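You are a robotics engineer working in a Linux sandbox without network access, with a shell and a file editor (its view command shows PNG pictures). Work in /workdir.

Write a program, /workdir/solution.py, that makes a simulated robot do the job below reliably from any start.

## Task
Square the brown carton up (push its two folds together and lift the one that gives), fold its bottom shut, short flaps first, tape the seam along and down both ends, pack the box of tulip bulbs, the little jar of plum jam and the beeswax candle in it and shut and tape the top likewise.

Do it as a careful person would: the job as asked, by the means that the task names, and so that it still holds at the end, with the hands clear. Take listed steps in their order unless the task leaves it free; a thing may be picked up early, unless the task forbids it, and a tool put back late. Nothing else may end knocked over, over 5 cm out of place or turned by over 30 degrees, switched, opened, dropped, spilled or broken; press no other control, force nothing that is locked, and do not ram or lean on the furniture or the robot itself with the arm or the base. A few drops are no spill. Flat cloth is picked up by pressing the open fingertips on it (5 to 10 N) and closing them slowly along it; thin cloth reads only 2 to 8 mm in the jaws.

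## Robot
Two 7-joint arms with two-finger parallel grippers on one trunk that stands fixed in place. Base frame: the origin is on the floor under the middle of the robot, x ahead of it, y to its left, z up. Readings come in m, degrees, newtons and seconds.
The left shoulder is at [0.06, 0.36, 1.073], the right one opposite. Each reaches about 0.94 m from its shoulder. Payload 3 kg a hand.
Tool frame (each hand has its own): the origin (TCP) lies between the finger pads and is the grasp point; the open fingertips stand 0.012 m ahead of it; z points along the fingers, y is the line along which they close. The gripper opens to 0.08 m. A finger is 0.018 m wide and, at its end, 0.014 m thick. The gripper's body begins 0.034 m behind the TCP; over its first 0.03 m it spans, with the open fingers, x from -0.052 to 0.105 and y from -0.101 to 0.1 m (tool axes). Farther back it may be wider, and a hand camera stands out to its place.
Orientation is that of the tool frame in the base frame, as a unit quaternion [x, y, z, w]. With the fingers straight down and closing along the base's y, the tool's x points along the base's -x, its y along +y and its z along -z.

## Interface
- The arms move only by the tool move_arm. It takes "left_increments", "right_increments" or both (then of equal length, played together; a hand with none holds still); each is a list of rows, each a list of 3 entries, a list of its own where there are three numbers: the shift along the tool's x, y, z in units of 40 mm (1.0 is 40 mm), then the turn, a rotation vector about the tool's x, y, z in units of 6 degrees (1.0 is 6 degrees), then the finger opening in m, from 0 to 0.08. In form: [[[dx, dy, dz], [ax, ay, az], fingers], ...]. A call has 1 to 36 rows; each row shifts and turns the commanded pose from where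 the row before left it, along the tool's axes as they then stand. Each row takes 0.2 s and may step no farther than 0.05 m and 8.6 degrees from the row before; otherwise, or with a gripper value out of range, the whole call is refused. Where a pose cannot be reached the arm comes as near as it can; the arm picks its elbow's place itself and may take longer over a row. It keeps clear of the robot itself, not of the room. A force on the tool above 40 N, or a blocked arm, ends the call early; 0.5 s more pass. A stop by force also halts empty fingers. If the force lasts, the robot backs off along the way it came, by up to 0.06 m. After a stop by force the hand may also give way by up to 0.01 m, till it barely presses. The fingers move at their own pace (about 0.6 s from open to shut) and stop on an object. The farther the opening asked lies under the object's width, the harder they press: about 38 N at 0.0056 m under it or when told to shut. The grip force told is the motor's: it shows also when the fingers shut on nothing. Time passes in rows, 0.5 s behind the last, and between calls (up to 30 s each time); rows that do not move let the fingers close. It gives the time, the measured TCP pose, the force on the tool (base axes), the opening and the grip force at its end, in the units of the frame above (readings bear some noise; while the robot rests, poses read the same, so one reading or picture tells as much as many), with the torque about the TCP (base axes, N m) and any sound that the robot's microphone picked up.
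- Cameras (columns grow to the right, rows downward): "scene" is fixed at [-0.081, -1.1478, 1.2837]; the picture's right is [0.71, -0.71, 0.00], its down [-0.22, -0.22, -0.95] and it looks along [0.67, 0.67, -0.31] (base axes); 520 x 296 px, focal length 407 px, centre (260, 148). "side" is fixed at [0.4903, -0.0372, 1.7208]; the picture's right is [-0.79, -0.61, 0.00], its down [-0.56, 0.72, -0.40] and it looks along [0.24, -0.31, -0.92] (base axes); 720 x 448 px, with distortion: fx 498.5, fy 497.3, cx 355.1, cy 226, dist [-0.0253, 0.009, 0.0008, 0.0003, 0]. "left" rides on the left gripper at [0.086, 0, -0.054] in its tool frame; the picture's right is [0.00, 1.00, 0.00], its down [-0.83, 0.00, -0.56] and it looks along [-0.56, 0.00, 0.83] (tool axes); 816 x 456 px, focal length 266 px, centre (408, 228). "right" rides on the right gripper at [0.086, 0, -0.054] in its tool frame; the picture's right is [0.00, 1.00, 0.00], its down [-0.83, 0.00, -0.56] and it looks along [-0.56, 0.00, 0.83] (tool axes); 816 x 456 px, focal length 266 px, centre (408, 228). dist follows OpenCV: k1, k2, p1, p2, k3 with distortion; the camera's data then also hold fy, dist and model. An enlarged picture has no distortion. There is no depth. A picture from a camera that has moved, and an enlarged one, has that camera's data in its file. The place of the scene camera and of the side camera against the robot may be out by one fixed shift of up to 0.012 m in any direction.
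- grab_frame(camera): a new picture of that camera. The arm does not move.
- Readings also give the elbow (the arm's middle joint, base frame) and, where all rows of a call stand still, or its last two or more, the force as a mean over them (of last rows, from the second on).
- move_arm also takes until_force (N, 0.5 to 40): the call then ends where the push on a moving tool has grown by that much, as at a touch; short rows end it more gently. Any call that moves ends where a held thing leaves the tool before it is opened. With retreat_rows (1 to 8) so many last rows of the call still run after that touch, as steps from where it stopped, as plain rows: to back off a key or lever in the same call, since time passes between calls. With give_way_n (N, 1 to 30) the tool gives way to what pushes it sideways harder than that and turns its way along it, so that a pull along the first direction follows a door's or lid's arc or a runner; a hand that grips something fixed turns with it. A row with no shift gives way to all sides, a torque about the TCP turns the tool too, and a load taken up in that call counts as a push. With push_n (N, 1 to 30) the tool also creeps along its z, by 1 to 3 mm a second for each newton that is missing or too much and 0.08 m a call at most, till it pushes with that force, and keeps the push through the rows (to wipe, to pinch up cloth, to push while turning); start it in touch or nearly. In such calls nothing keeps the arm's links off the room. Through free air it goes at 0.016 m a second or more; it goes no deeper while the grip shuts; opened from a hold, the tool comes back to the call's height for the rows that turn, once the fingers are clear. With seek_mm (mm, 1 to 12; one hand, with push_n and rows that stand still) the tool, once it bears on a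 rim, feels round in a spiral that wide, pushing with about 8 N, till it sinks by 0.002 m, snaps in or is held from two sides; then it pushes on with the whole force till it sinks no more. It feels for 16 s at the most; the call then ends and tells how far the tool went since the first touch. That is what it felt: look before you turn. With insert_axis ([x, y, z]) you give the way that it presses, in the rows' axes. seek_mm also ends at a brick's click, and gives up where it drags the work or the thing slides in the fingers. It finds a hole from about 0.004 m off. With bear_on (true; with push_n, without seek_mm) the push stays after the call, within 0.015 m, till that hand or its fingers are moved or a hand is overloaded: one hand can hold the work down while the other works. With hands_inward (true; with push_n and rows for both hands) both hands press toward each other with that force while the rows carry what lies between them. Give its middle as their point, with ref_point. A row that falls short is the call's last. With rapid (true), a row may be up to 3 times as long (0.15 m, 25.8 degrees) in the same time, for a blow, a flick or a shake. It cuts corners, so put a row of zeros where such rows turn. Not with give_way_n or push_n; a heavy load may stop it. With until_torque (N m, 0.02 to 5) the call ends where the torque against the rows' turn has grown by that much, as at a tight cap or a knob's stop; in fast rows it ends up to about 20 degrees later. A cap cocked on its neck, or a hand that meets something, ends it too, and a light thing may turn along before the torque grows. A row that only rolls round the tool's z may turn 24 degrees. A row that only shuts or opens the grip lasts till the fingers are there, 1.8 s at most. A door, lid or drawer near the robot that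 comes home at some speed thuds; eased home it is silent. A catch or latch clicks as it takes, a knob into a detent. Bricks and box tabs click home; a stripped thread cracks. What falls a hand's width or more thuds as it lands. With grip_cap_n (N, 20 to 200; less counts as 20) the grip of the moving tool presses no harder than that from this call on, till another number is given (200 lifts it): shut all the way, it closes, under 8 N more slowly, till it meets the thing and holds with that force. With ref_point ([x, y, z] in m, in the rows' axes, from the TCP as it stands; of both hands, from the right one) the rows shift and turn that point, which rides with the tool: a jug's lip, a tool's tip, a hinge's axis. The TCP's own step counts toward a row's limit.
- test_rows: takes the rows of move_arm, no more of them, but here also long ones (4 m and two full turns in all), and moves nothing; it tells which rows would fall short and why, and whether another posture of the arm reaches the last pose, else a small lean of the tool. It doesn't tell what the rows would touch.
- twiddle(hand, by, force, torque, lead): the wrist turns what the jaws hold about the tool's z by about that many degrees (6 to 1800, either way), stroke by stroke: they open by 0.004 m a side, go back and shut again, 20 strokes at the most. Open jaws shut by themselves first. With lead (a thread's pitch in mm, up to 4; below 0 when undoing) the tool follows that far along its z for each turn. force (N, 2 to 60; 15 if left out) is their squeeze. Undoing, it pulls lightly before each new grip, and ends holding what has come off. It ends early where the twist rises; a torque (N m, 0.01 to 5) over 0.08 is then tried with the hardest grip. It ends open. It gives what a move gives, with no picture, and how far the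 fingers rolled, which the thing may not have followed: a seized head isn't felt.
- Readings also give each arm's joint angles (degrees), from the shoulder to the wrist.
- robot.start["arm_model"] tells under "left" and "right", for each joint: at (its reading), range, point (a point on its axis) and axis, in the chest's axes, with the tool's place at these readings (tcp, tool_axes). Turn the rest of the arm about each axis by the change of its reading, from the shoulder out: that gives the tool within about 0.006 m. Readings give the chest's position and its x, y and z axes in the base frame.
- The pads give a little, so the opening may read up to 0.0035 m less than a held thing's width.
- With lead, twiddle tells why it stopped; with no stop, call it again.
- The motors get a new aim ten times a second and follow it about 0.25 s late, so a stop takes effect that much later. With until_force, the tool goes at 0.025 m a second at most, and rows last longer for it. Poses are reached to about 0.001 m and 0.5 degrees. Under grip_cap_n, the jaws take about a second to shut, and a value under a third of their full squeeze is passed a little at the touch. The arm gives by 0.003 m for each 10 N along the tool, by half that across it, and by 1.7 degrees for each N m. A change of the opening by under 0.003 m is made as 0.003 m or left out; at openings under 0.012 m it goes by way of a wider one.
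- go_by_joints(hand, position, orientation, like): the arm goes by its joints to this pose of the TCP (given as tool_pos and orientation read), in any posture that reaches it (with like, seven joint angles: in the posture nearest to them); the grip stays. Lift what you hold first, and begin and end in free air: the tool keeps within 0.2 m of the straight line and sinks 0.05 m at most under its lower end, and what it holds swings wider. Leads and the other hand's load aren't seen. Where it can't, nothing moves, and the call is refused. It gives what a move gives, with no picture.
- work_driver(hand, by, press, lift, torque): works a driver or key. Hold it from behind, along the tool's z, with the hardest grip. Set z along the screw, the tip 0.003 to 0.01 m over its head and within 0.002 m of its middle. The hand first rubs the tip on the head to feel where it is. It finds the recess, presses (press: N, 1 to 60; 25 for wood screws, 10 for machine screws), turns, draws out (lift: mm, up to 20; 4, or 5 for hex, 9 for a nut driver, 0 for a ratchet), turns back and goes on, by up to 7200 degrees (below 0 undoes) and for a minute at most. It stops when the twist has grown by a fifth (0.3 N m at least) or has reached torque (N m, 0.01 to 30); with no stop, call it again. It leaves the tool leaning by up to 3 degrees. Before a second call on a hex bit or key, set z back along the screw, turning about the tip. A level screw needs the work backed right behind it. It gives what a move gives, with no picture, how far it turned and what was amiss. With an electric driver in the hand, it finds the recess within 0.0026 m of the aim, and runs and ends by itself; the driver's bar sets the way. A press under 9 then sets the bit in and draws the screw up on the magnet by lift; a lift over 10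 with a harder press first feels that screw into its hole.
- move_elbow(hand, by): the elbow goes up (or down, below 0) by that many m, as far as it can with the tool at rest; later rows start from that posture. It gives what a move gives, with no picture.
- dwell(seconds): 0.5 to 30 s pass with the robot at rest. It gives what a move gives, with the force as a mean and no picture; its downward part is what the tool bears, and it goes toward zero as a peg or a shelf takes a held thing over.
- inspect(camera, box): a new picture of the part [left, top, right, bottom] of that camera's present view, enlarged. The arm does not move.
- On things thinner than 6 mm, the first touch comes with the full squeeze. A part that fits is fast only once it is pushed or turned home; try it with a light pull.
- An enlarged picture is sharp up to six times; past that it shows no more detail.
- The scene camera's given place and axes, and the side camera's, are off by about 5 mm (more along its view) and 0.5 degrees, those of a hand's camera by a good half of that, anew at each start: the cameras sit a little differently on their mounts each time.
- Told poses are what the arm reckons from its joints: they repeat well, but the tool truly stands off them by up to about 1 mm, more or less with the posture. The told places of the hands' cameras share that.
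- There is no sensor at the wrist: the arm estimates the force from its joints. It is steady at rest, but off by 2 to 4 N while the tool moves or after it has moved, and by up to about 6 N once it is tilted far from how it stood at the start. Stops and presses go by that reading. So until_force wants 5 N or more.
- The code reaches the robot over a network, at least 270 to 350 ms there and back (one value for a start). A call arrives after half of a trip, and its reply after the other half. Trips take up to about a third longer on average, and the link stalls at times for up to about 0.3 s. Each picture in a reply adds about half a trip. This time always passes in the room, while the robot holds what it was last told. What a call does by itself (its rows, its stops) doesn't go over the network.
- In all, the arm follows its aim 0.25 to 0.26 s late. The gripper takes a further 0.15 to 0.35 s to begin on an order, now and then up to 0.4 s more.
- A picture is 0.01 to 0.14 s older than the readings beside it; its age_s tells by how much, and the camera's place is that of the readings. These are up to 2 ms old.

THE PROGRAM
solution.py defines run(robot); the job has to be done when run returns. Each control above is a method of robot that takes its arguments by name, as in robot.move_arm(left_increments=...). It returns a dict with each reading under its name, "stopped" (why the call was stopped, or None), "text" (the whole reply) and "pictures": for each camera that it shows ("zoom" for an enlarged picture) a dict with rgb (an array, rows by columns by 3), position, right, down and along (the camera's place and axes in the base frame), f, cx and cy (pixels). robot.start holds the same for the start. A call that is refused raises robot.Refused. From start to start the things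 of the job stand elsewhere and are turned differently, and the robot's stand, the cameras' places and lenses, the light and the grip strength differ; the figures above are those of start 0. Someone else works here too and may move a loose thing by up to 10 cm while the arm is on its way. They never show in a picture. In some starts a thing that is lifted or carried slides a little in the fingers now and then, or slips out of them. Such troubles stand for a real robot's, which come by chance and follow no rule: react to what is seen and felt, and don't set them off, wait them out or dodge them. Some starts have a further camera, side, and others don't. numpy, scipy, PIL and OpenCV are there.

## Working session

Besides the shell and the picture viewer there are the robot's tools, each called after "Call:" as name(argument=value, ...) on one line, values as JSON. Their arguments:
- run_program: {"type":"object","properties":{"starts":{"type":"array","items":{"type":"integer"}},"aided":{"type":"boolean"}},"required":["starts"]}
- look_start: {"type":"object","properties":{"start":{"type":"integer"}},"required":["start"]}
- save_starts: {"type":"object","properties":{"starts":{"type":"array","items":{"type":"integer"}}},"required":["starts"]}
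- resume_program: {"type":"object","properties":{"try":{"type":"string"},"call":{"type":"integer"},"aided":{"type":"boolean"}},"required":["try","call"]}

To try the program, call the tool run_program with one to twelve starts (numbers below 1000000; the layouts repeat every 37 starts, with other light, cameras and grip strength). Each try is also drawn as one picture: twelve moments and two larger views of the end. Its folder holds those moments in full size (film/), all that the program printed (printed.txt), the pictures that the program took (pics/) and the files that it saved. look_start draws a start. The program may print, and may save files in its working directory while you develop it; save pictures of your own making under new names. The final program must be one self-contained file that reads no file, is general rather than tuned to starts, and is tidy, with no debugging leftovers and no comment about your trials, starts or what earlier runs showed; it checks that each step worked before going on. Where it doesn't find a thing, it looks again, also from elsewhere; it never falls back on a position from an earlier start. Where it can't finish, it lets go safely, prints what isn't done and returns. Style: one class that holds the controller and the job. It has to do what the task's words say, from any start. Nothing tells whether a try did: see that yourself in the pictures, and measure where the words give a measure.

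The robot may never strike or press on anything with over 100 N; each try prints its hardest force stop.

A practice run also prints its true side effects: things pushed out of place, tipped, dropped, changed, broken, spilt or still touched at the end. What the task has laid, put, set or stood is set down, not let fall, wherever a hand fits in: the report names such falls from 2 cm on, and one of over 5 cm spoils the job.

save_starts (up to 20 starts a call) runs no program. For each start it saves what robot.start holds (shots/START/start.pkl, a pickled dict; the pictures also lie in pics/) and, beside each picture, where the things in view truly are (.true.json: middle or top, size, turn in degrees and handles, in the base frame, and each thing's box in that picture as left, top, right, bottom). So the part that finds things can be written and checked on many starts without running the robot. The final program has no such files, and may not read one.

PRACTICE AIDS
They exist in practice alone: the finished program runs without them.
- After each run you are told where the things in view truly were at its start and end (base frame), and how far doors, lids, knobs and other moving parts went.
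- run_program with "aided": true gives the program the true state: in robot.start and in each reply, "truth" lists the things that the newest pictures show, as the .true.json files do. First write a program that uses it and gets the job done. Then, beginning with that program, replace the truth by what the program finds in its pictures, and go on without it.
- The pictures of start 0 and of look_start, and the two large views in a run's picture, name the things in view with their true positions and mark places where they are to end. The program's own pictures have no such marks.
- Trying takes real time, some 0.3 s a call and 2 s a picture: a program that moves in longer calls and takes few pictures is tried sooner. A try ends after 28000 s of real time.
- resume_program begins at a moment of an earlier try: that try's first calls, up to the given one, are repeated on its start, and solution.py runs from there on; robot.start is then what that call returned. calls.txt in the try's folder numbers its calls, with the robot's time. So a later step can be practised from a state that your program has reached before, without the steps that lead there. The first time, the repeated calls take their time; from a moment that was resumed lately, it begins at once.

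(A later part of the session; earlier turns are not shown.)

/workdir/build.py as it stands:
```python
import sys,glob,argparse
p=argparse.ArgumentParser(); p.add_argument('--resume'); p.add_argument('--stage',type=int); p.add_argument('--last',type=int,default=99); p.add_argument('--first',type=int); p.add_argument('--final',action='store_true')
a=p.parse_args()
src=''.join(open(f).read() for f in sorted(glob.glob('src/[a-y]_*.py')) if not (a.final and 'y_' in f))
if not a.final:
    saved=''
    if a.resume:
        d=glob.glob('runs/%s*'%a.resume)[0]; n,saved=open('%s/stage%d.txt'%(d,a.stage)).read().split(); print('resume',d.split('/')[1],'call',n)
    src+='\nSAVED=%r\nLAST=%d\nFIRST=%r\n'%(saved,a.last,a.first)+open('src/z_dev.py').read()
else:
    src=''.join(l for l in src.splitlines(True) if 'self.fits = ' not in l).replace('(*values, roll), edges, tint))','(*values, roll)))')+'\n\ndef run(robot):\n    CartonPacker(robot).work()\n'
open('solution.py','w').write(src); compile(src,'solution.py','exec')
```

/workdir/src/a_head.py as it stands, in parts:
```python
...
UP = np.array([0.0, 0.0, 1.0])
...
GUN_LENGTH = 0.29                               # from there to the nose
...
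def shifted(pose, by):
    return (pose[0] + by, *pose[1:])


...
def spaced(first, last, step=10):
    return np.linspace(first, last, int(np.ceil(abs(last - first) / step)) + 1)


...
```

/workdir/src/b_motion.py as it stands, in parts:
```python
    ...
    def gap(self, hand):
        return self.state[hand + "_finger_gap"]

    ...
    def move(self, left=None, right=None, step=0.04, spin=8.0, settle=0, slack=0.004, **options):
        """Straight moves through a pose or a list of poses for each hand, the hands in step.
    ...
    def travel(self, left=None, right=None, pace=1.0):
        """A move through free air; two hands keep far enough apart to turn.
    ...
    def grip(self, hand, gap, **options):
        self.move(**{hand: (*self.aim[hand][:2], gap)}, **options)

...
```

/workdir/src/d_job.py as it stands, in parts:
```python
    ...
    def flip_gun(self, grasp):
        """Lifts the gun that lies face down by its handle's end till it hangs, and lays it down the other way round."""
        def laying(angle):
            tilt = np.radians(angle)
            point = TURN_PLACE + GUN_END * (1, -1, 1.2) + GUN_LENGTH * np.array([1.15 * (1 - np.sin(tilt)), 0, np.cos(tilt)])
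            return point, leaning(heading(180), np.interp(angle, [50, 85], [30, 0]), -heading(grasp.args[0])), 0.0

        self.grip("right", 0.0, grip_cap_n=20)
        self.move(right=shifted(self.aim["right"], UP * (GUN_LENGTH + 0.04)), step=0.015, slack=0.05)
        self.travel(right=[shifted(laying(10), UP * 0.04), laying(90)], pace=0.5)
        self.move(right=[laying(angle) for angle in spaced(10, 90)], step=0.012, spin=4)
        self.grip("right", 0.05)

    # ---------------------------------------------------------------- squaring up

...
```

```bash
cd /workdir && sed -n 381,760p src/d_job.py
```

```text
        def clamp(side, part, squeeze):
            n = heading(self.yaw + (TAPE_YAW - self.yaw) * part + 90)
            point = self.middle + (WORK_PLACE - self.middle) * part + UP * (self.rim - 0.035)
            return self.clamp_pose(point - side * n * (HALF_N + CARD / 2 - squeeze), side * n, -UP, 14, 0.05)

        for _ in range(2):
            if not self.in_place():
                self.carry(clamp, lambda part: 0.012, 0.005, 4)
                self.middle, self.yaw = WORK_PLACE, TAPE_YAW
                self.view_carton()

    def swing_round(self):
        """Slides the open carton to the taping place by a standing long flap."""
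        def pinch(part, gap, height=0.0):
            a, n = axes(self.yaw + (TAPE_YAW - self.yaw) * part)
            return self.middle + (WORK_PLACE - self.middle) * part - n * HALF_N + UP * (self.rim + 0.051 + height), frame(-UP, -a), gap

        for _ in range(3):
            if self.in_place(2):
                return
            self.travel(left=self.rest_pose("left"))
            self.approach(lambda: (None, [pinch(0, 0.04, 0.09), pinch(1, 0.04)]))
            self.move(right=[pinch(0, 0.04, 0.05), pinch(0, 0.04)], step=0.02)
            self.grip("right", 0.0, grip_cap_n=20)
            self.move(right=[pinch(part, 0.0, 0.001) for part in np.linspace(0, 1, 7)[1:]], step=0.015, spin=5)
            self.grip("right", 0.04)
            self.middle, self.yaw = WORK_PLACE, TAPE_YAW
            self.view_carton()
        raise RuntimeError("the carton would not slide to the taping place")

    # ---------------------------------------------------------------- flaps

    def flap_frame(self, flap, angle):
        """The middle of the flap's hinge, the direction to its free edge and its outer face's normal."""
        out, fold = heading(self.yaw + flap), np.radians(angle)
        reach, height = (HALF_N, self.rim) if flap % 180 else (HALF_A, self.rim - SHORT_DROP)
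        return self.middle + out * reach + UP * height, UP * np.cos(fold) - out * np.sin(fold), out * np.cos(fold) + UP * np.sin(fold)

    def on_flap(self, flap, angle, side, rotation, radius, clear=0.0):
        """Where a fingertip touches the flap's outer (side 1) or inner (side -1) face."""
        hinge, along, face = self.flap_frame(flap, angle)
        x, y, z = rotation.T
        face, point = face * side, hinge + along * radius
        if z @ face > 0:                # the flap's edge bears on the finger's flank
            face, point = unit(face - z * (z @ face)), hinge + along * FLAP + z * (FLAP - radius)
        return point + face * (CARD / 2 + clear + 0.009 * abs(face @ x) + 0.007 * abs(face @ y))

    def both_fingers(self, flap, angle, side, lean, clear=0.0, radius=0.056, gap=0.04, roll=0):
        """Both fingertips side by side on a flap, the camera outward; `roll` leans the wrist along the hinge."""
        out = heading(self.yaw + flap)
        rotation = turn(out, roll) @ leaning(out, lean, out)
        return by_tip(self.on_flap(flap, angle, side, rotation, radius, clear), rotation, gap)

    def sweep(self, flaps, pose, last):
        """Moves two opposite flaps at once, so that the pushes cancel. pose(flap, angle, clear)."""
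        def hands(angle, clear=0.0, height=0.0):
            return [shifted(pose(flap, angle, clear), UP * height) for flap in flaps]

        first = (min if last > 0 else max)(self.flaps[flap] for flap in flaps)
        angles, back = spaced(first, last), spaced(last, 0.45 * last)
        self.rise(self.rim + 0.13)
        self.approach(lambda: together(hands(first, 0.013, 0.09), *[hands(angle) for angle in angles[::3]]))
        self.move(*together(hands(first, 0.013, 0.05), hands(first, 0.013)), step=0.025)
        self.move(*together(*map(hands, angles)), step=0.012, settle=2)
        self.move(*together(*map(hands, back), hands(back[-1], 0.01, 0.03)), step=0.015)
        self.flaps.update(dict.fromkeys(flaps, 0.5 * last))

    def fold_bottom_shorts(self):
        """Folds the short flaps in deep, the hands passing between the standing long flaps."""
        def pose(flap, angle, clear):
            out = heading(self.yaw + flap)
            rotation = leaning(out, 15, -self.n)
            tip = self.on_flap(flap, angle, 1, rotation, np.interp(angle, [45, 90, 135], [0.05, 0.042, 0.045]), clear)
            return by_tip(tip + rotation[:, 1] * np.sign(rotation[:, 1] @ out) * (OPEN / 2 + 0.007), rotation, OPEN)

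        self.sweep((180, 0), pose, 135)
        self.check_flaps((0, 180), 40)

    def spread_top(self):
        """Bends the top flaps outward, so that a hand can reach down into the carton."""
        self.sweep((90, 270), lambda flap, angle, clear: self.both_fingers(flap, angle, -1, 20, clear), -115)
        self.sweep((180, 0), lambda flap, angle, clear: self.both_fingers(
            flap, angle, -1, 12 if flap else 3, clear, gap=0.0, roll=np.interp(angle, [-100, -40], [10, 18])), -110)
        self.check_flaps(FLAPS, -135, -35)

    def fold_top_shorts(self):
        def pose(flap, angle, clear):
            lean = np.interp(angle, [-60, 60], [10, 28] if flap else [-5, 18])
            return self.both_fingers(flap, angle, 1, lean, clear, np.interp(angle, [0, 45, 90], [0.057, 0.055, 0.04]), 0.0, 15)

        self.sweep((180, 0), pose, 106)
        self.check_flaps((0, 180), 20)

    def hold_shorts(self):
        """The left hand catches the near short flap with one finger, follows it in and so gets the other over the far one."""
        def pose(along, height, roll):
            rotation = turn(self.n, -roll) @ leaning(self.n, 5, self.n)
            near_finger = self.middle - self.a * along + self.n * 0.047 + UP * (self.rim - SHORT_DROP + CARD / 2 + height)
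            return by_tip(near_finger + rotation[:, 1] * np.sign(rotation[:, 1] @ self.a) * (OPEN / 2 + 0.007), rotation, OPEN)

        def on_edge(angle, height=0.0):
            return pose(HALF_A + 0.002 - FLAP * np.sin(np.radians(angle)), FLAP * np.cos(np.radians(angle)) + height, 15)

        self.approach(lambda: ([on_edge(40, 0.07), pose(0.047, 0, 0)], self.folding(270, min(self.flaps[270], 10), 0.03, 0.06)))
        start = min(self.flaps[180], 60)
        self.move(left=on_edge(start, 0.012), step=0.02)
        self.move(left=[on_edge(angle) for angle in spaced(start, start + 20, 5)] + [pose(0.047, -0.003, 0)], step=0.006, spin=3, settle=2)

    def folding(self, flap, angle, clear=0.0, height=0.0):
        """Both fingertips on a long flap that is being folded in."""
        out = heading(self.yaw + flap)
        if self.flaps[flap] < -15:
            pose = self.both_fingers(flap, angle, 1, np.interp(angle, [-50, 30], [10, 28]), clear,
                                     np.interp(angle, [0, 45, 90], [0.057, 0.055, 0.037]), 0.02)
        else:                           # pressed on its edge, a standing flap folds without tipping the carton
            hinge, along, face = self.flap_frame(flap, angle)
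            rotation = leaning(out, 28, out)
            tip = hinge + along * np.interp(angle, [0, 45, 60, 90], [0.069, 0.067, 0.06, 0.037])
            pose = by_tip(tip + face * np.interp(angle, [45, 90], [0.0015, 0.004]) - rotation[:, 2] * clear, rotation, 0.02)
        return shifted(pose, -self.a * 0.025 * (out @ self.n) + UP * (height - np.interp(angle, [80, 90], [0, 0.005])))

    def fold_longs(self):
        """Creases the long flaps down; the left hand holds the short flaps till the first long one lies on them."""
        def fold(hand, flap):
            start = min(self.flaps[flap], 10)
            self.travel(**{hand: [self.folding(flap, start, 0.03, 0.06), self.folding(flap, 90)]})
            self.move(**{hand: self.folding(flap, start, 0.016)}, step=0.02)
            self.move(**{hand: [self.folding(flap, angle) for angle in spaced(start, 90)]}, step=0.007, settle=2)
            self.check_shut(hand)

        self.hold_shorts()
        fold("right", 270)
        self.move(left=[shifted(self.aim["left"], UP * up + self.n * out) for up, out in ((0.11, 0), (0.13, 0.06))], step=0.025)
        fold("left", 90)
        self.move(*[[shifted(self.aim[hand], UP * up + self.n * out * side) for up, out in ((0.03, 0.005), (0.06, 0.02), (0.11, 0.05))]
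                    for hand, side in zip(HANDS, (1, -1))], step=0.015)
        self.flaps = {0: 88.0, 180: 88.0, 90: 40.0, 270: 40.0}
        self.check_flaps((90, 270), 15)

    def hold_longs(self):
        """The left hand presses both long flaps shut at their near end, a finger on each."""
        def across(angle, height=0.0):
            hinge, along, face = self.flap_frame(90, angle)
            touch = hinge + along * 0.052 + face * CARD / 2 - self.middle
            tip = self.middle - self.a * 0.065 + UP * (touch[2] + 0.002 + height)
            return by_tip(tip, leaning(-self.a, 12, -self.a), min(OPEN, 2 * np.linalg.norm(touch[:2])))

        self.approach(lambda: ([across(30, 0.09), across(90)], self.rest_pose("right")))
        self.hover(left=across(30, 0.025))
        self.move(left=[across(angle) for angle in spaced(30, 90)] + [across(90, -0.006)], step=0.005, settle=2)
        self.check_shut("left")

    def check_shut(self, hand):
        """The hand must bear on a flap that lies level."""
        position, rotation = self.pose(hand)
        height = (position + rotation[:, 2] * TIP)[2] - 0.009 * abs(rotation[2, 0]) - TABLE - self.rim
        if self.force(hand)[2] < 4 or not -0.003 < height < 0.008:
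            raise RuntimeError("a long flap did not fold flat")

    # ---------------------------------------------------------------- tape

    def gun_pose(self, along, height, lean):
        """The roller's axle at `along` on the seam and `height` over the top; the handle leans on by `lean`."""
        rotation = frame(self.n, UP * np.cos(np.radians(lean)) - self.a * np.sin(np.radians(lean)))
        return self.middle - self.a * along + UP * (self.rim + CARD + height) - rotation @ ROLLER, turn(rotation[:, 1], -GUN_PITCH) @ rotation, 0.0

    def roll(self, *points, **options):
        self.move(right=[self.gun_pose(*point) for point in points], **options)
        if abs(self.gap("right") - HANDLE) > 0.004:
            raise RuntimeError("the tape gun is not fast in the fingers")

    def press_roller(self, start, way, lean, force):
        """Feels from `start` (along, height) in the direction `way` till the roller presses with that force."""
        def load():
            return np.r_[self.force("right"), np.divide(self.state["right_torque"], 0.13)]

        point, push = np.array(start), UP * way[1] - self.a * way[0]
        self.hover(right=self.gun_pose(*point, lean), step=0.01, spin=5)
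        self.roll((*point, lean), settle=6)
        lever = self.middle - self.a * point[0] + UP * (self.rim + point[1]) - self.aim["right"][0]
        per_newton = np.r_[push, np.cross(lever, push) / 0.13]
        free, gap, felt = load(), self.gap("right"), -3.0
        for _ in range(10):
            point += np.multiply(way, 0.0005 * (force + 1.5 - felt))
            self.roll((*point, lean), step=0.003, settle=5)
            felt = max(0.0, (free - load()) @ per_newton / (per_newton @ per_newton))
            if felt > force or self.gap("right") > gap + (0.0005 if felt > 4 else 0.0009):
                return point
        raise RuntimeError("the roller did not meet the carton")

    def steepest(self, side, leans):
        """The first of these leans at which the arm reaches along that end. Steep, the grip bears the most."""
        for lean in leans:
            way = [(0.1, 0.02), (0.128, 0.02), (0.128, -TAIL), (0.11, -TAIL), (0.11, 0.01)]
            if self.in_reach("right", [self.gun_pose(side * along, height, lean + side * 2) for along, height in way]):
                return lean
        raise RuntimeError("the carton's ends are out of the tape gun's reach")

    def start_tape(self, clear):
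        """Lays the tape up the far end and on to the flaps. Returns the height at which the roller presses on them."""
        lean = self.steepest(-1, range(-42, -20, 2))
        self.roll((-clear, 0.03, lean), step=0.02, spin=5)
        along = self.press_roller((-clear, -TAIL), (1, 0), lean, 5.5)[0]
        self.roll((along, -0.008, lean), (along - 0.002, 0.006, lean), (along + 0.004, 0.017, lean), step=0.004)
        height = self.press_roller((-0.096, 0.018), (0, -1), 5, 5.5)[1]
        self.roll((-0.05, height, 0), step=0.005, settle=1)
        return height

    def end_tape(self, clear, height):
        """Lays the tape to the end of the seam and down the near end, and cuts it there."""
        self.roll((0.0, height, 10), (0.05, height, 20), (0.095, height, 30), step=0.008, settle=1)
        lean = self.steepest(1, range(76, 55, -3))
        self.roll((0.102, height, 35), (0.112, height - 0.001, 45), (clear - 0.002, 0.002, lean - 10), (clear, -0.008, lean), step=0.003, spin=5)
        along = self.press_roller((clear, -0.018), (-1, 0), lean, 5.5)[0]
        self.roll((along, -TAIL, lean), step=0.004, settle=2)
        self.roll((along + 0.001, -TAIL, 55), (along + 0.002, -TAIL, CUTTING_LEAN), step=0.015, spin=4, settle=2)
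        self.roll((0.16, -TAIL, CUTTING_LEAN), step=0.008)
        self.roll((0.165, 0.05, CUTTING_LEAN), step=0.02)

    def lay_tape(self):
        """One strip over the seam and both ends, while the left hand holds the flaps and so the carton."""
        def beside_seam(height):
            return by_tip(self.middle + self.n * 0.058 + UP * (self.rim + CARD + 0.005 + height), leaning(self.n, 32, self.n), OPEN)

        clear = HALF_A + CARD / 2 + ROLLER_RADIUS + 0.008
        self.hold_longs()
        self.pick(GUN)
        way = self.gun_way(0)[1:] + [self.gun_pose(-0.14, 0.04, -25)]
        self.travel(right=way + [self.gun_pose(0, 0, 10), self.gun_pose(0.11, -TAIL, 60)], pace=0.6)
        self.hover(right=way[1:], step=0.025, spin=6)
        height = self.start_tape(clear)
        lifted = shifted(self.aim["left"], UP * 0.07 - self.a * 0.02)
        self.move(left=lifted, step=0.015)
        self.move(left=shifted(lifted, self.n * 0.15))
        self.travel(left=[shifted(beside_seam(0.06), self.n * 0.07), beside_seam(0)])
        self.move(left=beside_seam(0.01), step=0.02)
        self.move(left=beside_seam(-0.007), step=0.004, settle=1)
        self.end_tape(clear, height)
        self.flaps = dict.fromkeys(FLAPS, 90.0)
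        self.leave_carton()

    def gun_way(self, lean):
        """The gun's way from its home to beside the carton, low over the table: level at first, then turning nose down."""
        level = [shifted(self.grasp_pose(GUN, *place, gap=0.0), UP * 0.085) for place in (self.homes[GUN], (TURN_PLACE, 0))]
        return level + [shifted(self.gun_pose(-0.12, 0.04, lean), -self.n * 0.19)]

    def leave_carton(self):
        """Takes the left hand off the carton, carries the gun home and eases the right arm."""
        self.move(left=[shifted(self.aim["left"], UP * up + self.n * out) for up, out in ((0.05, 0.02), (0.12, 0.2))], slack=0.05)
        self.hover(right=self.gun_way(CUTTING_LEAN)[::-1], step=0.025, spin=6, slack=0.03)
        self.stand_down(GUN, *self.homes[GUN])
        self.state = self.robot.move_elbow(hand="right", by=0.3)
        joints = self.posture("right", self.aim["right"])[1]
        if np.abs(joints - self.joints("right")).max() > np.radians(30):
            self.by_joints("right", self.aim["right"], joints)

    def taped(self):
        """Looks whether there is tape along the seam and down both ends."""
        self.flaps = dict.fromkeys(FLAPS, 90.0)
        self.view_carton(bent=False)
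        self.travel(left=self.rest_pose("left"))
        for side in (1, -1):
            self.travel(right=(self.middle + self.a * 0.14 * side + UP * (self.rim + 0.1), frame(-UP, self.a * side), OPEN))
            self.views.append(self.look("right"))
        return min(self.tape_shares(self.views)) > 0.5

    def tape(self):
        if min(self.flaps[90], self.flaps[270]) < 60 or not self.taped():
            self.put_straight()
            self.lay_tape()
            if not self.taped():
                raise RuntimeError("the tape does not cover the seam and both ends")

    def return_gun(self):
        """Sees to it that the gun lies where it was first taken from."""
        (foot, yaw), (home, home_yaw) = self.things[GUN], self.homes[GUN]
        if np.linalg.norm(foot - home) > 0.025 or abs(wrap(yaw - home_yaw)) > 15 or self.rolls[GUN]:
            self.pick(GUN)
            self.stand_down(GUN, home, home_yaw)

    # ---------------------------------------------------------------- packing

    def pack(self, name):
        along, across, bearing, roll, pitch, depth = PACKING[name]

        def inside(height):
            half_n = self.shape(name)[1]
            inward = np.sign(along) * max(0.0, half_n - SHAPES[name][1])
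            foot = self.middle + self.a * (along - inward) + self.n * across + UP * (FLOOR + half_n * abs(np.sin(np.radians(roll))))
            position, rotation, _ = self.grasp_pose(name, np.zeros(3), self.yaw + bearing, pitch, depth)
            tilt = turn(heading(self.yaw + bearing), roll)
            return foot + tilt @ position + UP * height, tilt @ rotation, 0.0

        if name in self.packed:
            return
        self.travel(left=(self.middle + self.n * 0.26 + UP * 0.24, leaning(self.n, 10, self.n), OPEN))
        if self.best_grasp(name, *self.things[name], [pitch], depth)[0] > 1.8:
            self.put_aside(name)
        self.pick(name, [pitch], depth)
        self.rise(0.21, ["right"])
        self.travel(right=[inside(0.16), inside(0)], pace=0.6)
        self.find_carton(HANDS)
        self.hover(right=inside(0.15))
        self.set_down(inside(0))
        self.move(right=shifted(self.aim["right"], UP * 0.05), step=0.01)
        self.stow(name)
        self.view_carton()

    def stow(self, name):
        self.packed.add(name)
        del self.things[name]

    # ---------------------------------------------------------------- the job

    def steps(self):
        """The job in its order, each step with what it is called."""
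        return [("find the things", self.survey),
                ("clear the work area", self.make_room),
                ("square the carton up", self.square_up),
                ("stand it bottom up", self.stand_bottom_up),
                ("fold the short bottom flaps", self.fold_bottom_shorts),
                ("slide it to the taping place", self.swing_round),
                ("fold the long bottom flaps", self.fold_longs),
                ("tape the bottom", self.tape),
                ("put the tape gun aside", self.return_gun),
                ("turn the carton over", self.turn_over),
                ("spread the top flaps", self.spread_top),
                *[("pack the " + name, lambda name=name: self.pack(name)) for name in PACKING],
                ("fold the short top flaps", self.fold_top_shorts),
                ("fold the long top flaps", self.fold_longs),
                ("tape the top", self.tape),
                ("put the tape gun back", self.return_gun)]

    def let_go(self):
        """Sets down whatever is held and takes the hands away; the left one holds the carton till last."""
        self.take_stock(HANDS)
        self.grip("right", self.aim["right"][2], settle=4)
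        if self.gap("right") < 0.01:
            self.held = None
        if self.held is None:
            if self.clamping() and abs(self.aim["right"][1][2, 2]) < 0.5:
                self.move(*[shifted(self.aim[hand], -UP * 0.1) for hand in HANDS], step=0.005, slack=0.1, until_force=5)
            self.move(*[(position - rotation[:, 2] * 0.025, rotation, max(gap, 0.04))
                        for position, rotation, gap in map(self.aim.get, HANDS)], step=0.01, slack=0.1)
        if self.held == GUN and self.aim["right"][1][2, 2] > -0.5:
            self.move(right=shifted(self.aim["right"], UP * 0.12), step=0.015, slack=0.1)
            self.leave_carton()
        self.rise(0.3)
        if self.held:
            self.travel(left=self.rest_pose("left"))
            self.stand_down(self.held, *self.things[self.held], *self.grasp[1:])

    def attempt(self, name, step):
        """Does a step. After trouble it lets go, looks at everything anew and tries again."""
        for again in range(6):
            try:
                if again:
                    self.let_go()
                    if self.rim:
                        self.view_carton()
                    self.survey()
                step()
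                return True
            except (RuntimeError, self.robot.Refused) as trouble:
                print(f"Trying to {name}: {trouble}")
        return False

    def work(self):
        steps = self.steps()
        while steps and self.attempt(*steps[0]):
            steps.pop(0)
        try:
            if steps:
                print("Not done: " + ", ".join(name for name, _ in steps))
                self.let_go()
            self.travel(*map(self.rest_pose, HANDS))
        except (RuntimeError, self.robot.Refused) as trouble:
            print(f"Taking the hands away: {trouble}")
```

```bash
cd /workdir && cat src/y_probe.py src/z_dev.py; cat tmp/y_probe_drop.py; cat lc fl; ./lc 088_start23 "#192" 60
```

```text
    def steps(self):
        def step():
            self.take_stock(HANDS)
            self.view_carton()
            self.survey()
            self.return_gun()
        def first():
            self.homes.setdefault(GUN, self.things[GUN])
            self.state = self.robot.dwell(seconds=0.5)
            self.take_stock(HANDS)
            self.let_go()
        return [("x", first), ("recover", step)]


# ======================= development harness =======================
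import json, pickle, base64, traceback, time
class Proxy:
    def __init__(s, robot, dev): s.r = robot; s.d = dev; s.start = robot.start; s.Refused = robot.Refused
    def __getattr__(s, name):
        def call(**kw):
            r = getattr(s.r, name)(**kw); s.d.note(name, kw, r); return r
        return call
TN = {TULIPS: "box of tulip bulbs", JAR: "little jar of plum jam", CANDLE: "beeswax candle", GUN: "teal tape gun"}
class Dev(CartonPacker):
    def __init__(s, robot):
        s.f = open("log.txt", "w"); s.pf = open("looks.jsonl", "w"); s.calls = 0; s.T = {}; s.tag = ""; s.first = 0; s.t0 = time.time()
        s.seen(robot.start)
        if SAVED:
            s.__dict__.update(pickle.loads(base64.b64decode(SAVED))); s.robot = Proxy(robot, s)
            if FIRST is not None: s.first = FIRST
            if "left_tool_pos" in robot.start: s.state = robot.start
        else: CartonPacker.__init__(s, Proxy(robot, s))
    def out(s, *a): print(*a, file=s.f, flush=True)
    def seen(s, r):
        tr = r.get("truth") or []
        s.now = {t["name"]: t for t in (tr["things"] if isinstance(tr, dict) else tr)}; s.T.update(s.now)
    def summary(s):
        T = s.now; o = ""
        if "brown carton" in T: t = T["brown carton"]; o += "(%s) y%s t%s " % (" ".join("%.0f" % (1000 * x) for x in t["centre"]), t["yaw"], t["tilt"])
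        g = lambda n: "%.0f" % T["brown carton " + n]["now"] if "brown carton " + n in T else "?"
        o += "w" + (g("left wall") if g("left wall") != "?" else g("right wall"))
        e = "top" if s.rim == RIM_UPRIGHT else "bottom"
        return o + " " + e[0] + "[" + " ".join(g("%s %s flap" % (k, e)) for k in ("left", "right", "front", "back")) + "]"
    def note(s, name, kw, r):
        s.calls += 1; before = dict(s.T); s.seen(r)
        for k, t in s.now.items():
            if k in before and "centre" in t and k != TN.get(s.held) and "carton " not in k and (k != "brown carton" or name != "move_arm" or "swing" in [f.name for f in traceback.extract_stack()]):
                d = np.linalg.norm(np.array(t["centre"]) - before[k]["centre"])
                if d > 0.012: s.out("JUMP", k, before[k]["centre"], before[k].get("yaw"), t["centre"], t.get("yaw"), t.get("tilt"))
        who = [f.name for f in traceback.extract_stack()[:-2] if f.name not in ("call", "play", "move", "run", "work", "<lambda>", "<module>", "go", "_run_code", "_run_module_as_main", "hover", "look", "<listcomp>")][-2:]
        f = lambda v, k, n: " ".join(("%." + str(n) + "f") % (x * k) for x in v)
        o = "#%d t%.0f %s" % (s.calls, r.get("t", -1), ">".join(who))
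        if name == "move_arm":
            for h in HANDS:
                if h + "_increments" in kw: o += " |%s p(%s) F(%s) g%.1f" % (h[0].upper(), f(r[h + "_tool_pos"], 1000, 0), f(r[h + "_wrist_force"], 1, 0), 1000 * r[h + "_finger_gap"])
            if r["stopped"]: o += " STOP " + str(r["stopped"])[11:90]
            ex = [l for l in r["text"].split("\n") if l and not l.startswith(("left_", "right_", "t:", "chest", "stopped in", "stops so far")) and "joints allow" not in l and "mean" not in l]
            if ex: o += " TXT " + " / ".join(ex)[:200]
            if s.held and TN[s.held] in s.now:
                t = s.now[TN[s.held]]; Rm = Rotation.from_quat(r["right_orientation"]).as_matrix(); P = np.array(r["right_tool_pos"])
                o += " HELD(%s)" % f(Rm.T @ (np.array(t["centre"]) - P), 1000, 0) + ("h(%s)" % f(Rm.T @ (np.array(t["handles"][0]) - P), 1000, 0) if "handles" in t else "") + "t%s G%.0f T(%s)" % (t["tilt"], r["right_gripper_force"], f(Rm.T @ r["right_torque"], 1, 2))
            if s.now: o += " >> " + s.summary()
        elif kw.get("camera"):
            h = kw.get("camera")
            print(json.dumps(dict(n=s.calls, who=who, cam=h, truth=s.now, rim=s.rim, held=s.held, flaps=s.flaps, middle=None if s.middle is None else s.middle.tolist(), yaw=s.yaw, wall=getattr(s, "wall", None),
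                  things={k: [v[0].tolist(), float(v[1])] for k, v in s.things.items()}, tool=[s.state.get(h + "_tool_pos"), s.state.get(h + "_orientation"), s.state.get(h + "_finger_gap")], mount=s.mount[h].tolist() if h in HANDS else None, rolls=s.rolls,
                  position=np.array(next(iter(r["pictures"].values()))["position"]).tolist())), file=s.pf, flush=True)
        elif name == "go_by_joints": o += " GOBY %s %s" % (np.round(kw["like"]), r[kw["hand"] + "_joint angles"])
        s.out(o)
    def play(s, path, slack, options):
        try: return CartonPacker.play(s, path, slack, options)
        finally:
            for h, poses in path.items():
                p, R = s.pose(h); e = p - poses[-1][0]; t = angle_between(R, poses[-1][1])
                if len(poses) > 1 and poses[-1] is poses[-2]: s.out("   err", h, np.round(e * 1000, 1), "%.2f deg" % t, s.state[h + "_joint angles"])
    def let_go(s):
        s.out("FAILED (see printed)", s.state["left_joint angles"], s.state["right_joint angles"]); s.robot.grab_frame(camera="scene"); CartonPacker.let_go(s)
    def go(s):
        steps = s.steps()
        for i in range(s.first, min(len(steps), LAST)):
            s.first = i
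            keep = {k: v for k, v in s.__dict__.items() if k not in ("f", "pf", "robot", "t0", "now") and k not in SKIP}
            keep["state"] = {k: v for k, v in s.state.items() if k not in ("pictures", "truth", "arm_model")}
            open("stage%d.txt" % i, "w").write("%d %s" % (s.calls, base64.b64encode(pickle.dumps(keep)).decode()))
            s.out("=== stage", i, steps[i][0], "call", s.calls, "real %.0f" % (time.time() - s.t0))
            if not s.attempt(*steps[i]): s.out("GAVE UP"); s.let_go(); return
        s.out("=== end", s.calls)
        s.travel(*map(s.rest_pose, HANDS))
    def true_carton(s):
        T, rim = s.T, s.rim
        try:
            if rim is None:
                y = T["brown carton inside"]["yaw"]; ax = T["brown carton front bottom flap"]["axis"]; y += wrap(np.degrees(np.arctan2(ax[1], ax[0])) - y, 180) / 2
                m = np.array([*T["brown carton"]["centre"][:2], 0.77]) + 0.07 * heading(y)
                return np.array([m[0], m[1], y, (s.now.get("brown carton left wall") or T["brown carton right wall"])["now"]])
            F = [T["brown carton %s %s flap" % (k, "top" if rim < 0.12 else "bottom")] for k in ("left", "right", "front", "back")]
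            P = np.array([t["pivot"] for t in F]); m = P.mean(0); d = P[1] - P[0]
            y = s.yaw + wrap(np.degrees(np.arctan2(d[1], d[0])) - s.yaw, 180); d = P[3] - P[2]; w = (np.degrees(np.arctan2(d[1], d[0])) - y) % 180
            fl = {int(round((np.degrees(np.arctan2(*(p - m)[1::-1])) - y) / 90) % 4) * 90: t["now"] for t, p in zip(F, P)}
            return np.array([m[0], m[1], y, w] + [fl[k] for k in FLAPS])
        except KeyError: return None
    def fit_carton(s, views, guesses, bent):
        t0 = time.process_time(); ok = CartonPacker.fit_carton(s, views, guesses, bent); best, fits, q, length = s.fits
        v = fits[best]; t = s.true_carton() if s.yaw is not None else None; f = lambda v: " ".join("%.0f" % x for x in v)
        o = "SEE carton %s best%d q%.2f L%.0f (%s) %.1f w%.0f [%s]" % (ok, best, q[best], length[best], f(v[:2] * 1000), v[2], v[3], f(v[4:]))
        if t is not None:
            e = v - t; e[2] = wrap(e[2]); bad = np.linalg.norm(e[:2]) > 0.004 or abs(e[2]) > 2 or abs(e[3]) > 5 or (len(e) > 4 and np.abs(e[4:]).max() > 12)
            o += " ERR(%.1f %.1f) %.1f w%.1f [%s]%s" % (e[0] * 1000, e[1] * 1000, e[2], e[3], f(e[4:]), " BAD" * int(bad))
        s.out(o + " cpu%.1f" % (time.process_time() - t0)); return ok
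    def fit_thing(s, name, views, feet, *a):
        t0 = time.process_time(); fit = CartonPacker.fit_thing(s, name, views, feet, *a); o = "SEE %s" % name
        if fit:
            b = max(s.fits); o += " (%.0f %.0f) %.1f tip%d e%.2f t%.2f" % (fit[0] * 1000, fit[1] * 1000, fit[2], fit[3], b[2], b[3]); t = s.T.get(TN[name])
            if t:
                e = np.subtract(fit[:2], t["centre"][:2]); ey = wrap(fit[2] - t["yaw"], 360 if name == GUN else 180) * (name in (GUN, TULIPS))
                o += " ERR(%.1f %.1f) %.1f tilt%s z%.0f%s" % (e[0] * 1000, e[1] * 1000, ey, t.get("tilt"), t["centre"][2] * 1000 - 770, " BAD" * int(np.linalg.norm(e) > 0.006 or abs(ey) > 5))
        else: t = s.T.get(TN[name], {}); o += " NONE BAD true %s y%s t%s" % (t.get("centre"), t.get("yaw"), t.get("tilt"))
        s.out(o + " cpu%.1f" % (time.process_time() - t0)); return fit
    def tape_shares(s, views):
        r = CartonPacker.tape_shares(s, views); s.out("SEE tape", np.round(r, 2), "BAD" * int(min(r) < 0.6)); return r
    def calibrate(s, hand):
        m = s.mount[hand]; CartonPacker.calibrate(s, hand); s.out("SEE mount", hand, np.round((s.mount[hand] - m) * 1000, 1))
SKIP = ("views", "fits")
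def run(robot):
    Dev(robot).go()

    _steps = steps

    def steps(self):
        seed = int(abs(self.robot.start["pictures"]["scene"]["position"][0]) * 1e6) % 100000
        rng = np.random.default_rng(seed + SEED)

        def make(k):
            done = []
            def step():
                if done:
                    return self.return_gun()
                done.append(1)
                self.travel(*map(self.rest_pose, HANDS))
                self.pick(GUN)
                back = k % 2
                way = self.gun_way(CUTTING_LEAN if back else 0) + [self.gun_pose(0.05, 0.05, 38) if back else self.gun_pose(-0.14, 0.04, -25)]
                u = rng.uniform(*RANGE)
                self.travel(right=way[1:], pace=0.6)
                def at(u):
                    u = min(max(u, 0), 2.999); i = int(u); f = u - i
                    return way[i][0] + (way[i + 1][0] - way[i][0]) * f, Slerp([0, 1], Rotation.from_matrix([way[i][1], way[i + 1][1]]))(f).as_matrix(), 0.0
                if back:
                    self.hover(right=way[2:], step=0.03)
                    pre = [way[i] for i in (2, 1) if i > u] + [at(u)]
                else:
                    pre = [way[i] for i in (2,) if i < u] + [at(u)]
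                self.held = None
                self.move(right=pre + [(*at(u + (-0.25 if back else 0.25))[:2], 0.06)], step=0.025, spin=6, settle=3)
                t = self.T[TN[GUN]]
                self.out("DROP", "back" if back else "out", "%.2f" % u)
                raise RuntimeError("staged drop")
            return step
        return self._steps()[:7] + [("drop %d" % k, make(k)) for k in range(4)]
SEED, RANGE = 0, (1.3, 2.6)
#!/bin/bash
# lc [run-glob|-] [from-regex] [max lines] [width]: compact log
cd /workdir; if [ -z "$1" ] || [ "$1" = "-" ]; then ds=$(ls -d runs/* | tail -1); else ds=$(ls -d runs/$1); fi
for d in $ds; do echo $d $(date +%H:%M); sed -n "/${2:-.}/,\$p" $d/log.txt | grep -v '   err\| t-1 ' | sed 's/ >> .*//;s/approached as far as the arm can: //;s/ (1 is at the shoulder)//;s/h([-0-9 ]*)//;s/(right hand): the //;s/; the commanded pose.*TXT/ /;s/; the commanded pose[a-z ]*//;s/ cpu.*//;s/force on the tool changed by as much as was asked[a-z; ]*/touch /' | head -${3:-60} | cut -c1-${4:-170}; done
#!/bin/bash
# fl rundir-prefix [B] [max]: context of first failures
cd /workdir; for d in $(ls -d runs/$1*); do echo "== $d $(grep '^===' $d/log.txt | tail -1) G:$(grep -o ' G[0-9]* ' $d/log.txt | sort | uniq -c | sort -rn | head -1 | awk '{print $2}')"; grep -v '   err' $d/log.txt | sed 's/ >> .*//;s/approached as far as the arm can: //;s/ (1 is at the shoulder)//;s/h([-0-9 ]*)//;s/; the commanded pose is now th//' | grep -E -m${3:-3} -B${2:-1} 'FAILED|JUMP|MOVED|GOBY' | cut -c1-${4:-220}; done
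runs/088_start23 10:34
#192 t594 travel>swing |R p(727 -302 1009) F(-1 2 1) g23.5
SEE tape gun NONE BAD true [0.705, -0.265, 0.797] y-31.0 t174
FAILED (see printed) [34.5, -31.1, -22.9, 142.4, -12.6, 67.1, 19.7] [-45.2, 30.3, 54.5, 105.1, -19.9, 46.3, -29.3]
#195 t600 let_go>grip |R p(727 -303 1009) F(-1 1 2) g14.6
#196 t601 let_go>let_go |L p(449 300 1126) F(0 -0 -0) g79.9 |R p(723 -308 1033) F(0 1 0) g39.6
#197 t602 let_go>rise |R p(722 -308 1069) F(-0 1 -0) g39.6
#198 t606 travel>swing |L p(587 44 1106) F(-0 1 -0) g79.9 |R p(560 -216 1107) F(-0 0 0) g79.7
SEE carton True best0 q0.51 L4654 (574 -85) -5.6 w87 [87 45 88 53] ERR(0.1 0.1) 0.6 w0.1 [-1 -1 -1 0]
#201 t613 travel>swing |L p(550 -30 1100) F(2 1 -1) g79.9 |R p(549 -520 1101) F(0 0 1) g79.7
SEE tape gun (705 -262) 332.1 tip180 e0.36 t0.25 ERR(1.3 1.8) 2.1 tilt176 z27
SEE box of tulip bulbs (599 -530) 1.3 tip0 e0.64 t0.33 ERR(0.1 -0.3) 1.3 tilt0 z21
SEE beeswax candle (581 -662) 180.0 tip0 e0.57 t0.27 ERR(1.7 -1.9) 0.0 tilt0 z27
SEE jar of plum jam (726 -523) 0.0 tip0 e0.50 t0.38 ERR(-0.4 -1.0) -0.0 tilt0 z34
#204 t629 travel>swing |L p(450 300 1099) F(1 1 -1) g79.9
#205 t633 travel>swing |L p(586 43 1106) F(0 1 -1) g79.9 |R p(562 -215 1107) F(0 -0 1) g79.7
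SEE carton True best0 q0.52 L4660 (574 -84) -5.5 w87 [88 45 88 53] ERR(0.1 0.7) 0.5 w0.1 [-1 -1 -0 0]
#208 t640 travel>swing |L p(550 -30 1101) F(1 1 1) g79.9 |R p(551 -520 1100) F(-1 2 -0) g79.7
SEE tape gun (706 -256) -25.7 tip180 e0.35 t0.26 ERR(0.1 0.4) 1.3 tilt175 z27
SEE box of tulip bulbs (599 -530) 0.9 tip0 e0.64 t0.33 ERR(0.2 -0.2) 0.9 tilt0 z21
SEE beeswax candle (581 -661) 180.0 tip0 e0.57 t0.27 ERR(1.7 -1.4) 0.0 tilt0 z27
SEE jar of plum jam (726 -523) 0.0 tip0 e0.51 t0.36 ERR(-0.2 -1.1) -0.0 tilt0 z34
#211 t657 travel>swing |L p(450 300 1098) F(-0 0 0) g79.9
#212 t661 travel>swing |R p(733 -282 1010) F(-0 0 0) g21.4
SEE tape gun (708 -254) -26.1 tip180 e0.28 t0.28 ERR(1.7 -2.1) -1.1 tilt176 z27
#214 t666 drag_gun>reach_for |R p(733 -281 900) F(-0 1 1) g14.6
SEE tape gun (707 -253) -25.4 tip180 e0.34 t0.32 ERR(1.3 -0.9) -0.4 tilt176 z27
#216 t673 drag_gun>reach_for |R p(733 -282 850) F(1 1 1) g14.6
#217 t675 recover_gun>drag_gun |R p(734 -282 843) F(0 2 1) g14.6 STOP row 5 touch 
JUMP teal tape gun [0.706, -0.251, 0.799] -25.0 [0.721, -0.363, 0.799] 5.0 180
#218 t678 recover_gun>drag_gun |R p(766 -380 841) F(-2 3 10) g14.9
#219 t681 survey>rise |R p(766 -381 1069) F(-0 0 0) g14.6
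#220 t684 travel>swing |L p(550 -30 1100) F(0 1 -0) g79.9 |R p(549 -521 1099) F(0 2 1) g79.9
SEE tape gun (720 -362) 5.3 tip180 e0.49 t0.26 ERR(1.1 0.2) 1.3 tilt176 z27
SEE box of tulip bulbs (599 -530) 1.0 tip0 e0.64 t0.32 ERR(0.3 0.2) 1.0 tilt0 z21
SEE beeswax candle (581 -661) 180.0 tip0 e0.56 t0.27 ERR(1.8 -1.3) 0.0 tilt0 z27
SEE jar of plum jam (726 -523) 0.0 tip0 e0.49 t0.39 ERR(0.2 -0.6) -0.0 tilt0 z34
#223 t701 travel>swing |L p(452 301 1101) F(0 0 0) g79.9
#224 t703 travel>swing |R p(581 -357 951) F(-0 -0 0) g50.2
SEE tape gun (721 -362) 4.9 tip180 e0.43 t0.29 ERR(1.7 0.0) 0.9 tilt176 z27
#226 t708 recover_gun>reach_for |R p(581 -357 841) F(-1 0 1) g50.2
SEE tape gun (721 -363) 4.5 tip180 e0.37 t0.57 ERR(1.8 -0.8) 0.5 tilt176 z27
#228 t715 recover_gun>reach_for |R p(583 -357 791) F(-0 0 2) g50.2
#229 t718 flip_gun>grip |R p(582 -357 791) F(-0 -0 2) g22.1
JUMP teal tape gun [0.719, -0.363, 0.797] 5.0 [0.619, -0.371, 0.98] 5.0 106
#230 t723 recover_gun>flip_gun |R p(582 -357 1120) F(1 1 -3) g22.1
JUMP teal tape gun [0.619, -0.371, 0.98] 5.0 [0.83, -0.342, 0.999] 37.0 86
#231 t731 travel>swing |R p(788 -375 1135) F(1 2 -3) g22.1
JUMP teal tape gun [0.83, -0.342, 0.999] 37.0 [0.879, -0.36, 0.981] 1.0 75
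#232 t734 travel>swing |R p(838 -378 1120) F(-0 2 -3) g22.1
JUMP teal tape gun [0.879, -0.36, 0.981] 1.0 [0.714, -0.363, 0.836] 0.0 15
#233 t742 recover_gun>flip_gun |R p(576 -380 876) F(-2 2 0) g22.1
JUMP teal tape gun [0.714, -0.363, 0.836] 0.0 [0.706, -0.362, 0.8] 0.0 2
#234 t745 recover_gun>flip_gun |R p(562 -381 798) F(-1 -0 5) g22.1
#235 t747 flip_gun>grip |R p(562 -381 798) F(-0 1 1) g49.9
#236 t750 survey>rise |R p(562 -378 1072) F(-1 1 2) g49.9
#237 t755 travel>swing |L p(550 -30 1100) F(1 2 -1) g79.9 |R p(551 -521 1103) F(-0 2 2) g79.9
SEE tape gun (706 -363) 0.6 tip0 e0.53 t0.45 ERR(0.5 -1.5) -0.4 tilt0 z29
SEE box of tulip bulbs (599 -530) 181.1 tip0 e0.65 t0.32 ERR(0.3 -0.2) 1.1 tilt0 z21
SEE beeswax candle (581 -662) 0.0 tip0 e0.55 t0.27 ERR(1.6 -1.6) 0.0 tilt0 z27
SEE jar of plum jam (726 -523) 0.0 tip0 e0.50 t0.39 ERR(-0.1 -0.7) -0.0 tilt0 z34
```

```bash
cd /workdir && ./lc 088_start23 "#16" 200 200 | grep -n -B12 -A8 "left the tool" | head -60; ./lc 088_start23 "#237" 60 | tail -28; cat runs/088_start23/printed.txt; ls runs/088_start23
```

```text
1-runs/088_start23 10:34
2:#160 t474 recover_gun>flip_gun |R p(600 -287 951) F(-1 0 -0) g19.9 STOP row 11 held thing left the tool
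3-#161 t478 recover_gun>flip_gun |R p(599 -287 1122) F(1 -0 -0) g0.0
4-#162 t486 travel>swing |R p(776 -337 1121) F(-0 2 1) g0.0
5-#163 t490 travel>swing |R p(837 -378 1121) F(0 3 0) g0.0
6-#164 t498 recover_gun>flip_gun |R p(576 -379 875) F(-0 0 2) g0.0
7-#165 t500 recover_gun>flip_gun |R p(562 -378 796) F(-1 0 0) g0.0
8-#166 t502 flip_gun>grip |R p(562 -378 796) F(-1 0 0) g49.9
9-#167 t504 survey>rise |R p(562 -378 1070) F(-0 1 2) g49.9
10-#168 t510 travel>swing |L p(550 -30 1100) F(0 1 0) g79.9 |R p(551 -520 1101) F(-1 1 0) g79.7
runs/088_start23 10:34
#237 t755 travel>swing |L p(550 -30 1100) F(1 2 -1) g79.9 |R p(551 -521 1103) F(-0 2 2) g79.9
SEE tape gun (706 -363) 0.6 tip0 e0.53 t0.45 ERR(0.5 -1.5) -0.4 tilt0 z29
SEE box of tulip bulbs (599 -530) 181.1 tip0 e0.65 t0.32 ERR(0.3 -0.2) 1.1 tilt0 z21
SEE beeswax candle (581 -662) 0.0 tip0 e0.55 t0.27 ERR(1.6 -1.6) 0.0 tilt0 z27
SEE jar of plum jam (726 -523) 0.0 tip0 e0.50 t0.39 ERR(-0.1 -0.7) -0.0 tilt0 z34
#240 t770 travel>swing |L p(448 299 1100) F(-0 1 0) g79.9
#241 t772 travel>swing |R p(668 -380 961) F(-1 2 1) g60.0
SEE tape gun (706 -364) 0.5 tip0 e0.55 t0.64 ERR(0.8 -1.7) -0.5 tilt0 z29
#243 t778 pick>reach_for |R p(668 -381 850) F(-0 1 1) g60.0
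SEE tape gun (704 -363) 0.3 tip0 e0.38 t0.67 ERR(-1.3 -0.5) -0.7 tilt0 z29
#245 t787 pick>reach_for |R p(668 -381 801) F(-0 1 2) g60.0
#246 t790 pick>grip |R p(668 -381 801) F(-0 1 2) g26.9
#247 t792 return_gun>pick |R p(682 -381 801) F(-1 0 0) g26.9
#248 t793 pick>grip |R p(682 -381 801) F(-1 0 0) g22.1
#249 t795 return_gun>pick |R p(682 -380 886) F(1 0 -4) g22.1 HELD(-27 17 11)t0 G40 T(-0.13 0.53 -0.31)
#250 t803 travel>swing |R p(772 -647 1119) F(-0 2 -4) g22.1 HELD(-27 18 12)t26 G40 T(0.20 0.56 -0.18)
#251 t807 travel>swing |R p(766 -688 886) F(-0 1 -4) g22.1 HELD(-27 17 12)t0 G40 T(0.10 0.39 -0.26)
#252 t808 stand_down>set_down |R p(764 -688 830) F(1 1 -3) g22.1 HELD(-27 18 13)t0 G40 T(0.06 0.56 -0.24)
#253 t811 stand_down>set_down |R p(765 -688 803) F(0 1 -2) g22.1 STOP row 9 touch HELD(-26 18 12)t0 G40 T(0.04 0.46 -0.27)
#254 t813 set_down>grip |R p(765 -689 803) F(0 2 -0) g36.0
#255 t814 stand_down>rise |R p(765 -688 949) F(0 1 -0) g36.0
SEE tape gun (799 -676) -8.9 tip0 e0.56 t0.79 ERR(2.1 -1.3) 0.1 tilt0 z29
=== end 256
#257 t821 travel>swing |L p(450 300 1101) F(1 0 -0) g79.9 |R p(530 -480 1100) F(2 1 1) g79.9
Trying to recover: the tape gun is not where it was seen
Trying to recover: the tape gun is not where it was seen
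calls.txt
film
film.png
log.txt
looks.jsonl
pics
printed.txt
solution.py
stage0.txt
stage1.txt
```

```bash
cd /workdir && ./lc 088_start23 . 42 200 | tail -24
```

```text
#142 t416 travel>swing |R p(801 -226 1010) F(1 2 1) g14.9
SEE tape gun (813 -189) -84.9 tip180 e0.42 t0.10 ERR(1.6 -0.7) 0.1 tilt176 z27
#144 t421 drag_gun>reach_for |R p(803 -225 900) F(1 3 1) g14.9
SEE tape gun (813 -189) -85.1 tip180 e0.38 t0.18 ERR(1.9 -0.5) -0.1 tilt176 z27
#146 t428 drag_gun>reach_for |R p(802 -226 850) F(2 2 2) g14.9
#147 t430 recover_gun>drag_gun |R p(803 -226 843) F(1 -0 3) g14.9 STOP row 5 touch 
JUMP teal tape gun [0.813, -0.186, 0.799] -85.0 [0.724, -0.352, 0.799] -21.0 180
#148 t435 recover_gun>drag_gun |R p(762 -389 841) F(3 1 6) g15.1
#149 t437 survey>rise |R p(761 -388 1070) F(0 1 0) g14.9
#150 t440 travel>swing |L p(550 -30 1100) F(-0 0 0) g79.9 |R p(549 -519 1101) F(-1 1 1) g79.9
SEE tape gun (723 -351) 339.9 tip180 e0.46 t0.36 ERR(1.2 -0.1) 0.9 tilt176 z27
SEE box of tulip bulbs (599 -530) 180.6 tip0 e0.64 t0.33 ERR(0.2 0.2) 0.6 tilt0 z21
SEE beeswax candle (581 -661) 0.0 tip0 e0.56 t0.26 ERR(1.6 -1.2) 0.0 tilt0 z27
SEE jar of plum jam (726 -523) 0.0 tip0 e0.49 t0.38 ERR(-0.1 -0.5) -0.0 tilt0 z34
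#153 t455 travel>swing |L p(450 300 1100) F(0 -0 1) g79.9
#154 t458 travel>swing |R p(599 -286 951) F(-0 0 2) g49.9
SEE tape gun (723 -351) -20.3 tip180 e0.44 t0.23 ERR(1.2 -0.3) 0.7 tilt176 z27
#156 t462 recover_gun>reach_for |R p(600 -287 841) F(1 1 1) g49.9
SEE tape gun (723 -351) -20.5 tip180 e0.40 t0.73 ERR(1.5 -0.4) 0.5 tilt176 z27
#158 t469 recover_gun>reach_for |R p(600 -287 792) F(-1 0 2) g49.9
#159 t471 flip_gun>grip |R p(600 -287 791) F(-1 0 2) g22.1
JUMP teal tape gun [0.722, -0.351, 0.797] -20.0 [0.698, -0.307, 0.798] -26.0 174
#160 t474 recover_gun>flip_gun |R p(600 -287 951) F(-1 0 -0) g19.9 STOP row 11 held thing left the tool
#161 t478 recover_gun>flip_gun |R p(599 -287 1122) F(1 -0 -0) g0.0
```

```bash
cd /workdir && mv src/y_probe.py tmp/y_probe_recover.py && python3 - <<'E'
p='src/d_job.py'; s=open(p).read()
old='''        self.move(right=shifted(self.aim["right"], UP * (GUN_LENGTH + 0.04)), step=0.015, slack=0.05)
        self.travel(right=[shifted(laying(10), UP * 0.04), laying(90)], pace=0.5)
        self.move(right=[laying(angle) for angle in spaced(10, 90)], step=0.012, spin=4)
        self.grip("right", 0.05)
'''
new='''        self.move(right=shifted(self.aim["right"], UP * (GUN_LENGTH + 0.04)), step=0.015, slack=0.05)
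        if self.gap("right") > 0.01:
            self.travel(right=[shifted(laying(10), UP * 0.04), laying(90)], pace=0.5)
            self.move(right=[laying(angle) for angle in spaced(10, 90)], step=0.012, spin=4)
        self.grip("right", 0.05)
'''
assert old in s; open(p,'w').write(s.replace(old,new))
E
python3 build.py
```

```text
(no output)
```

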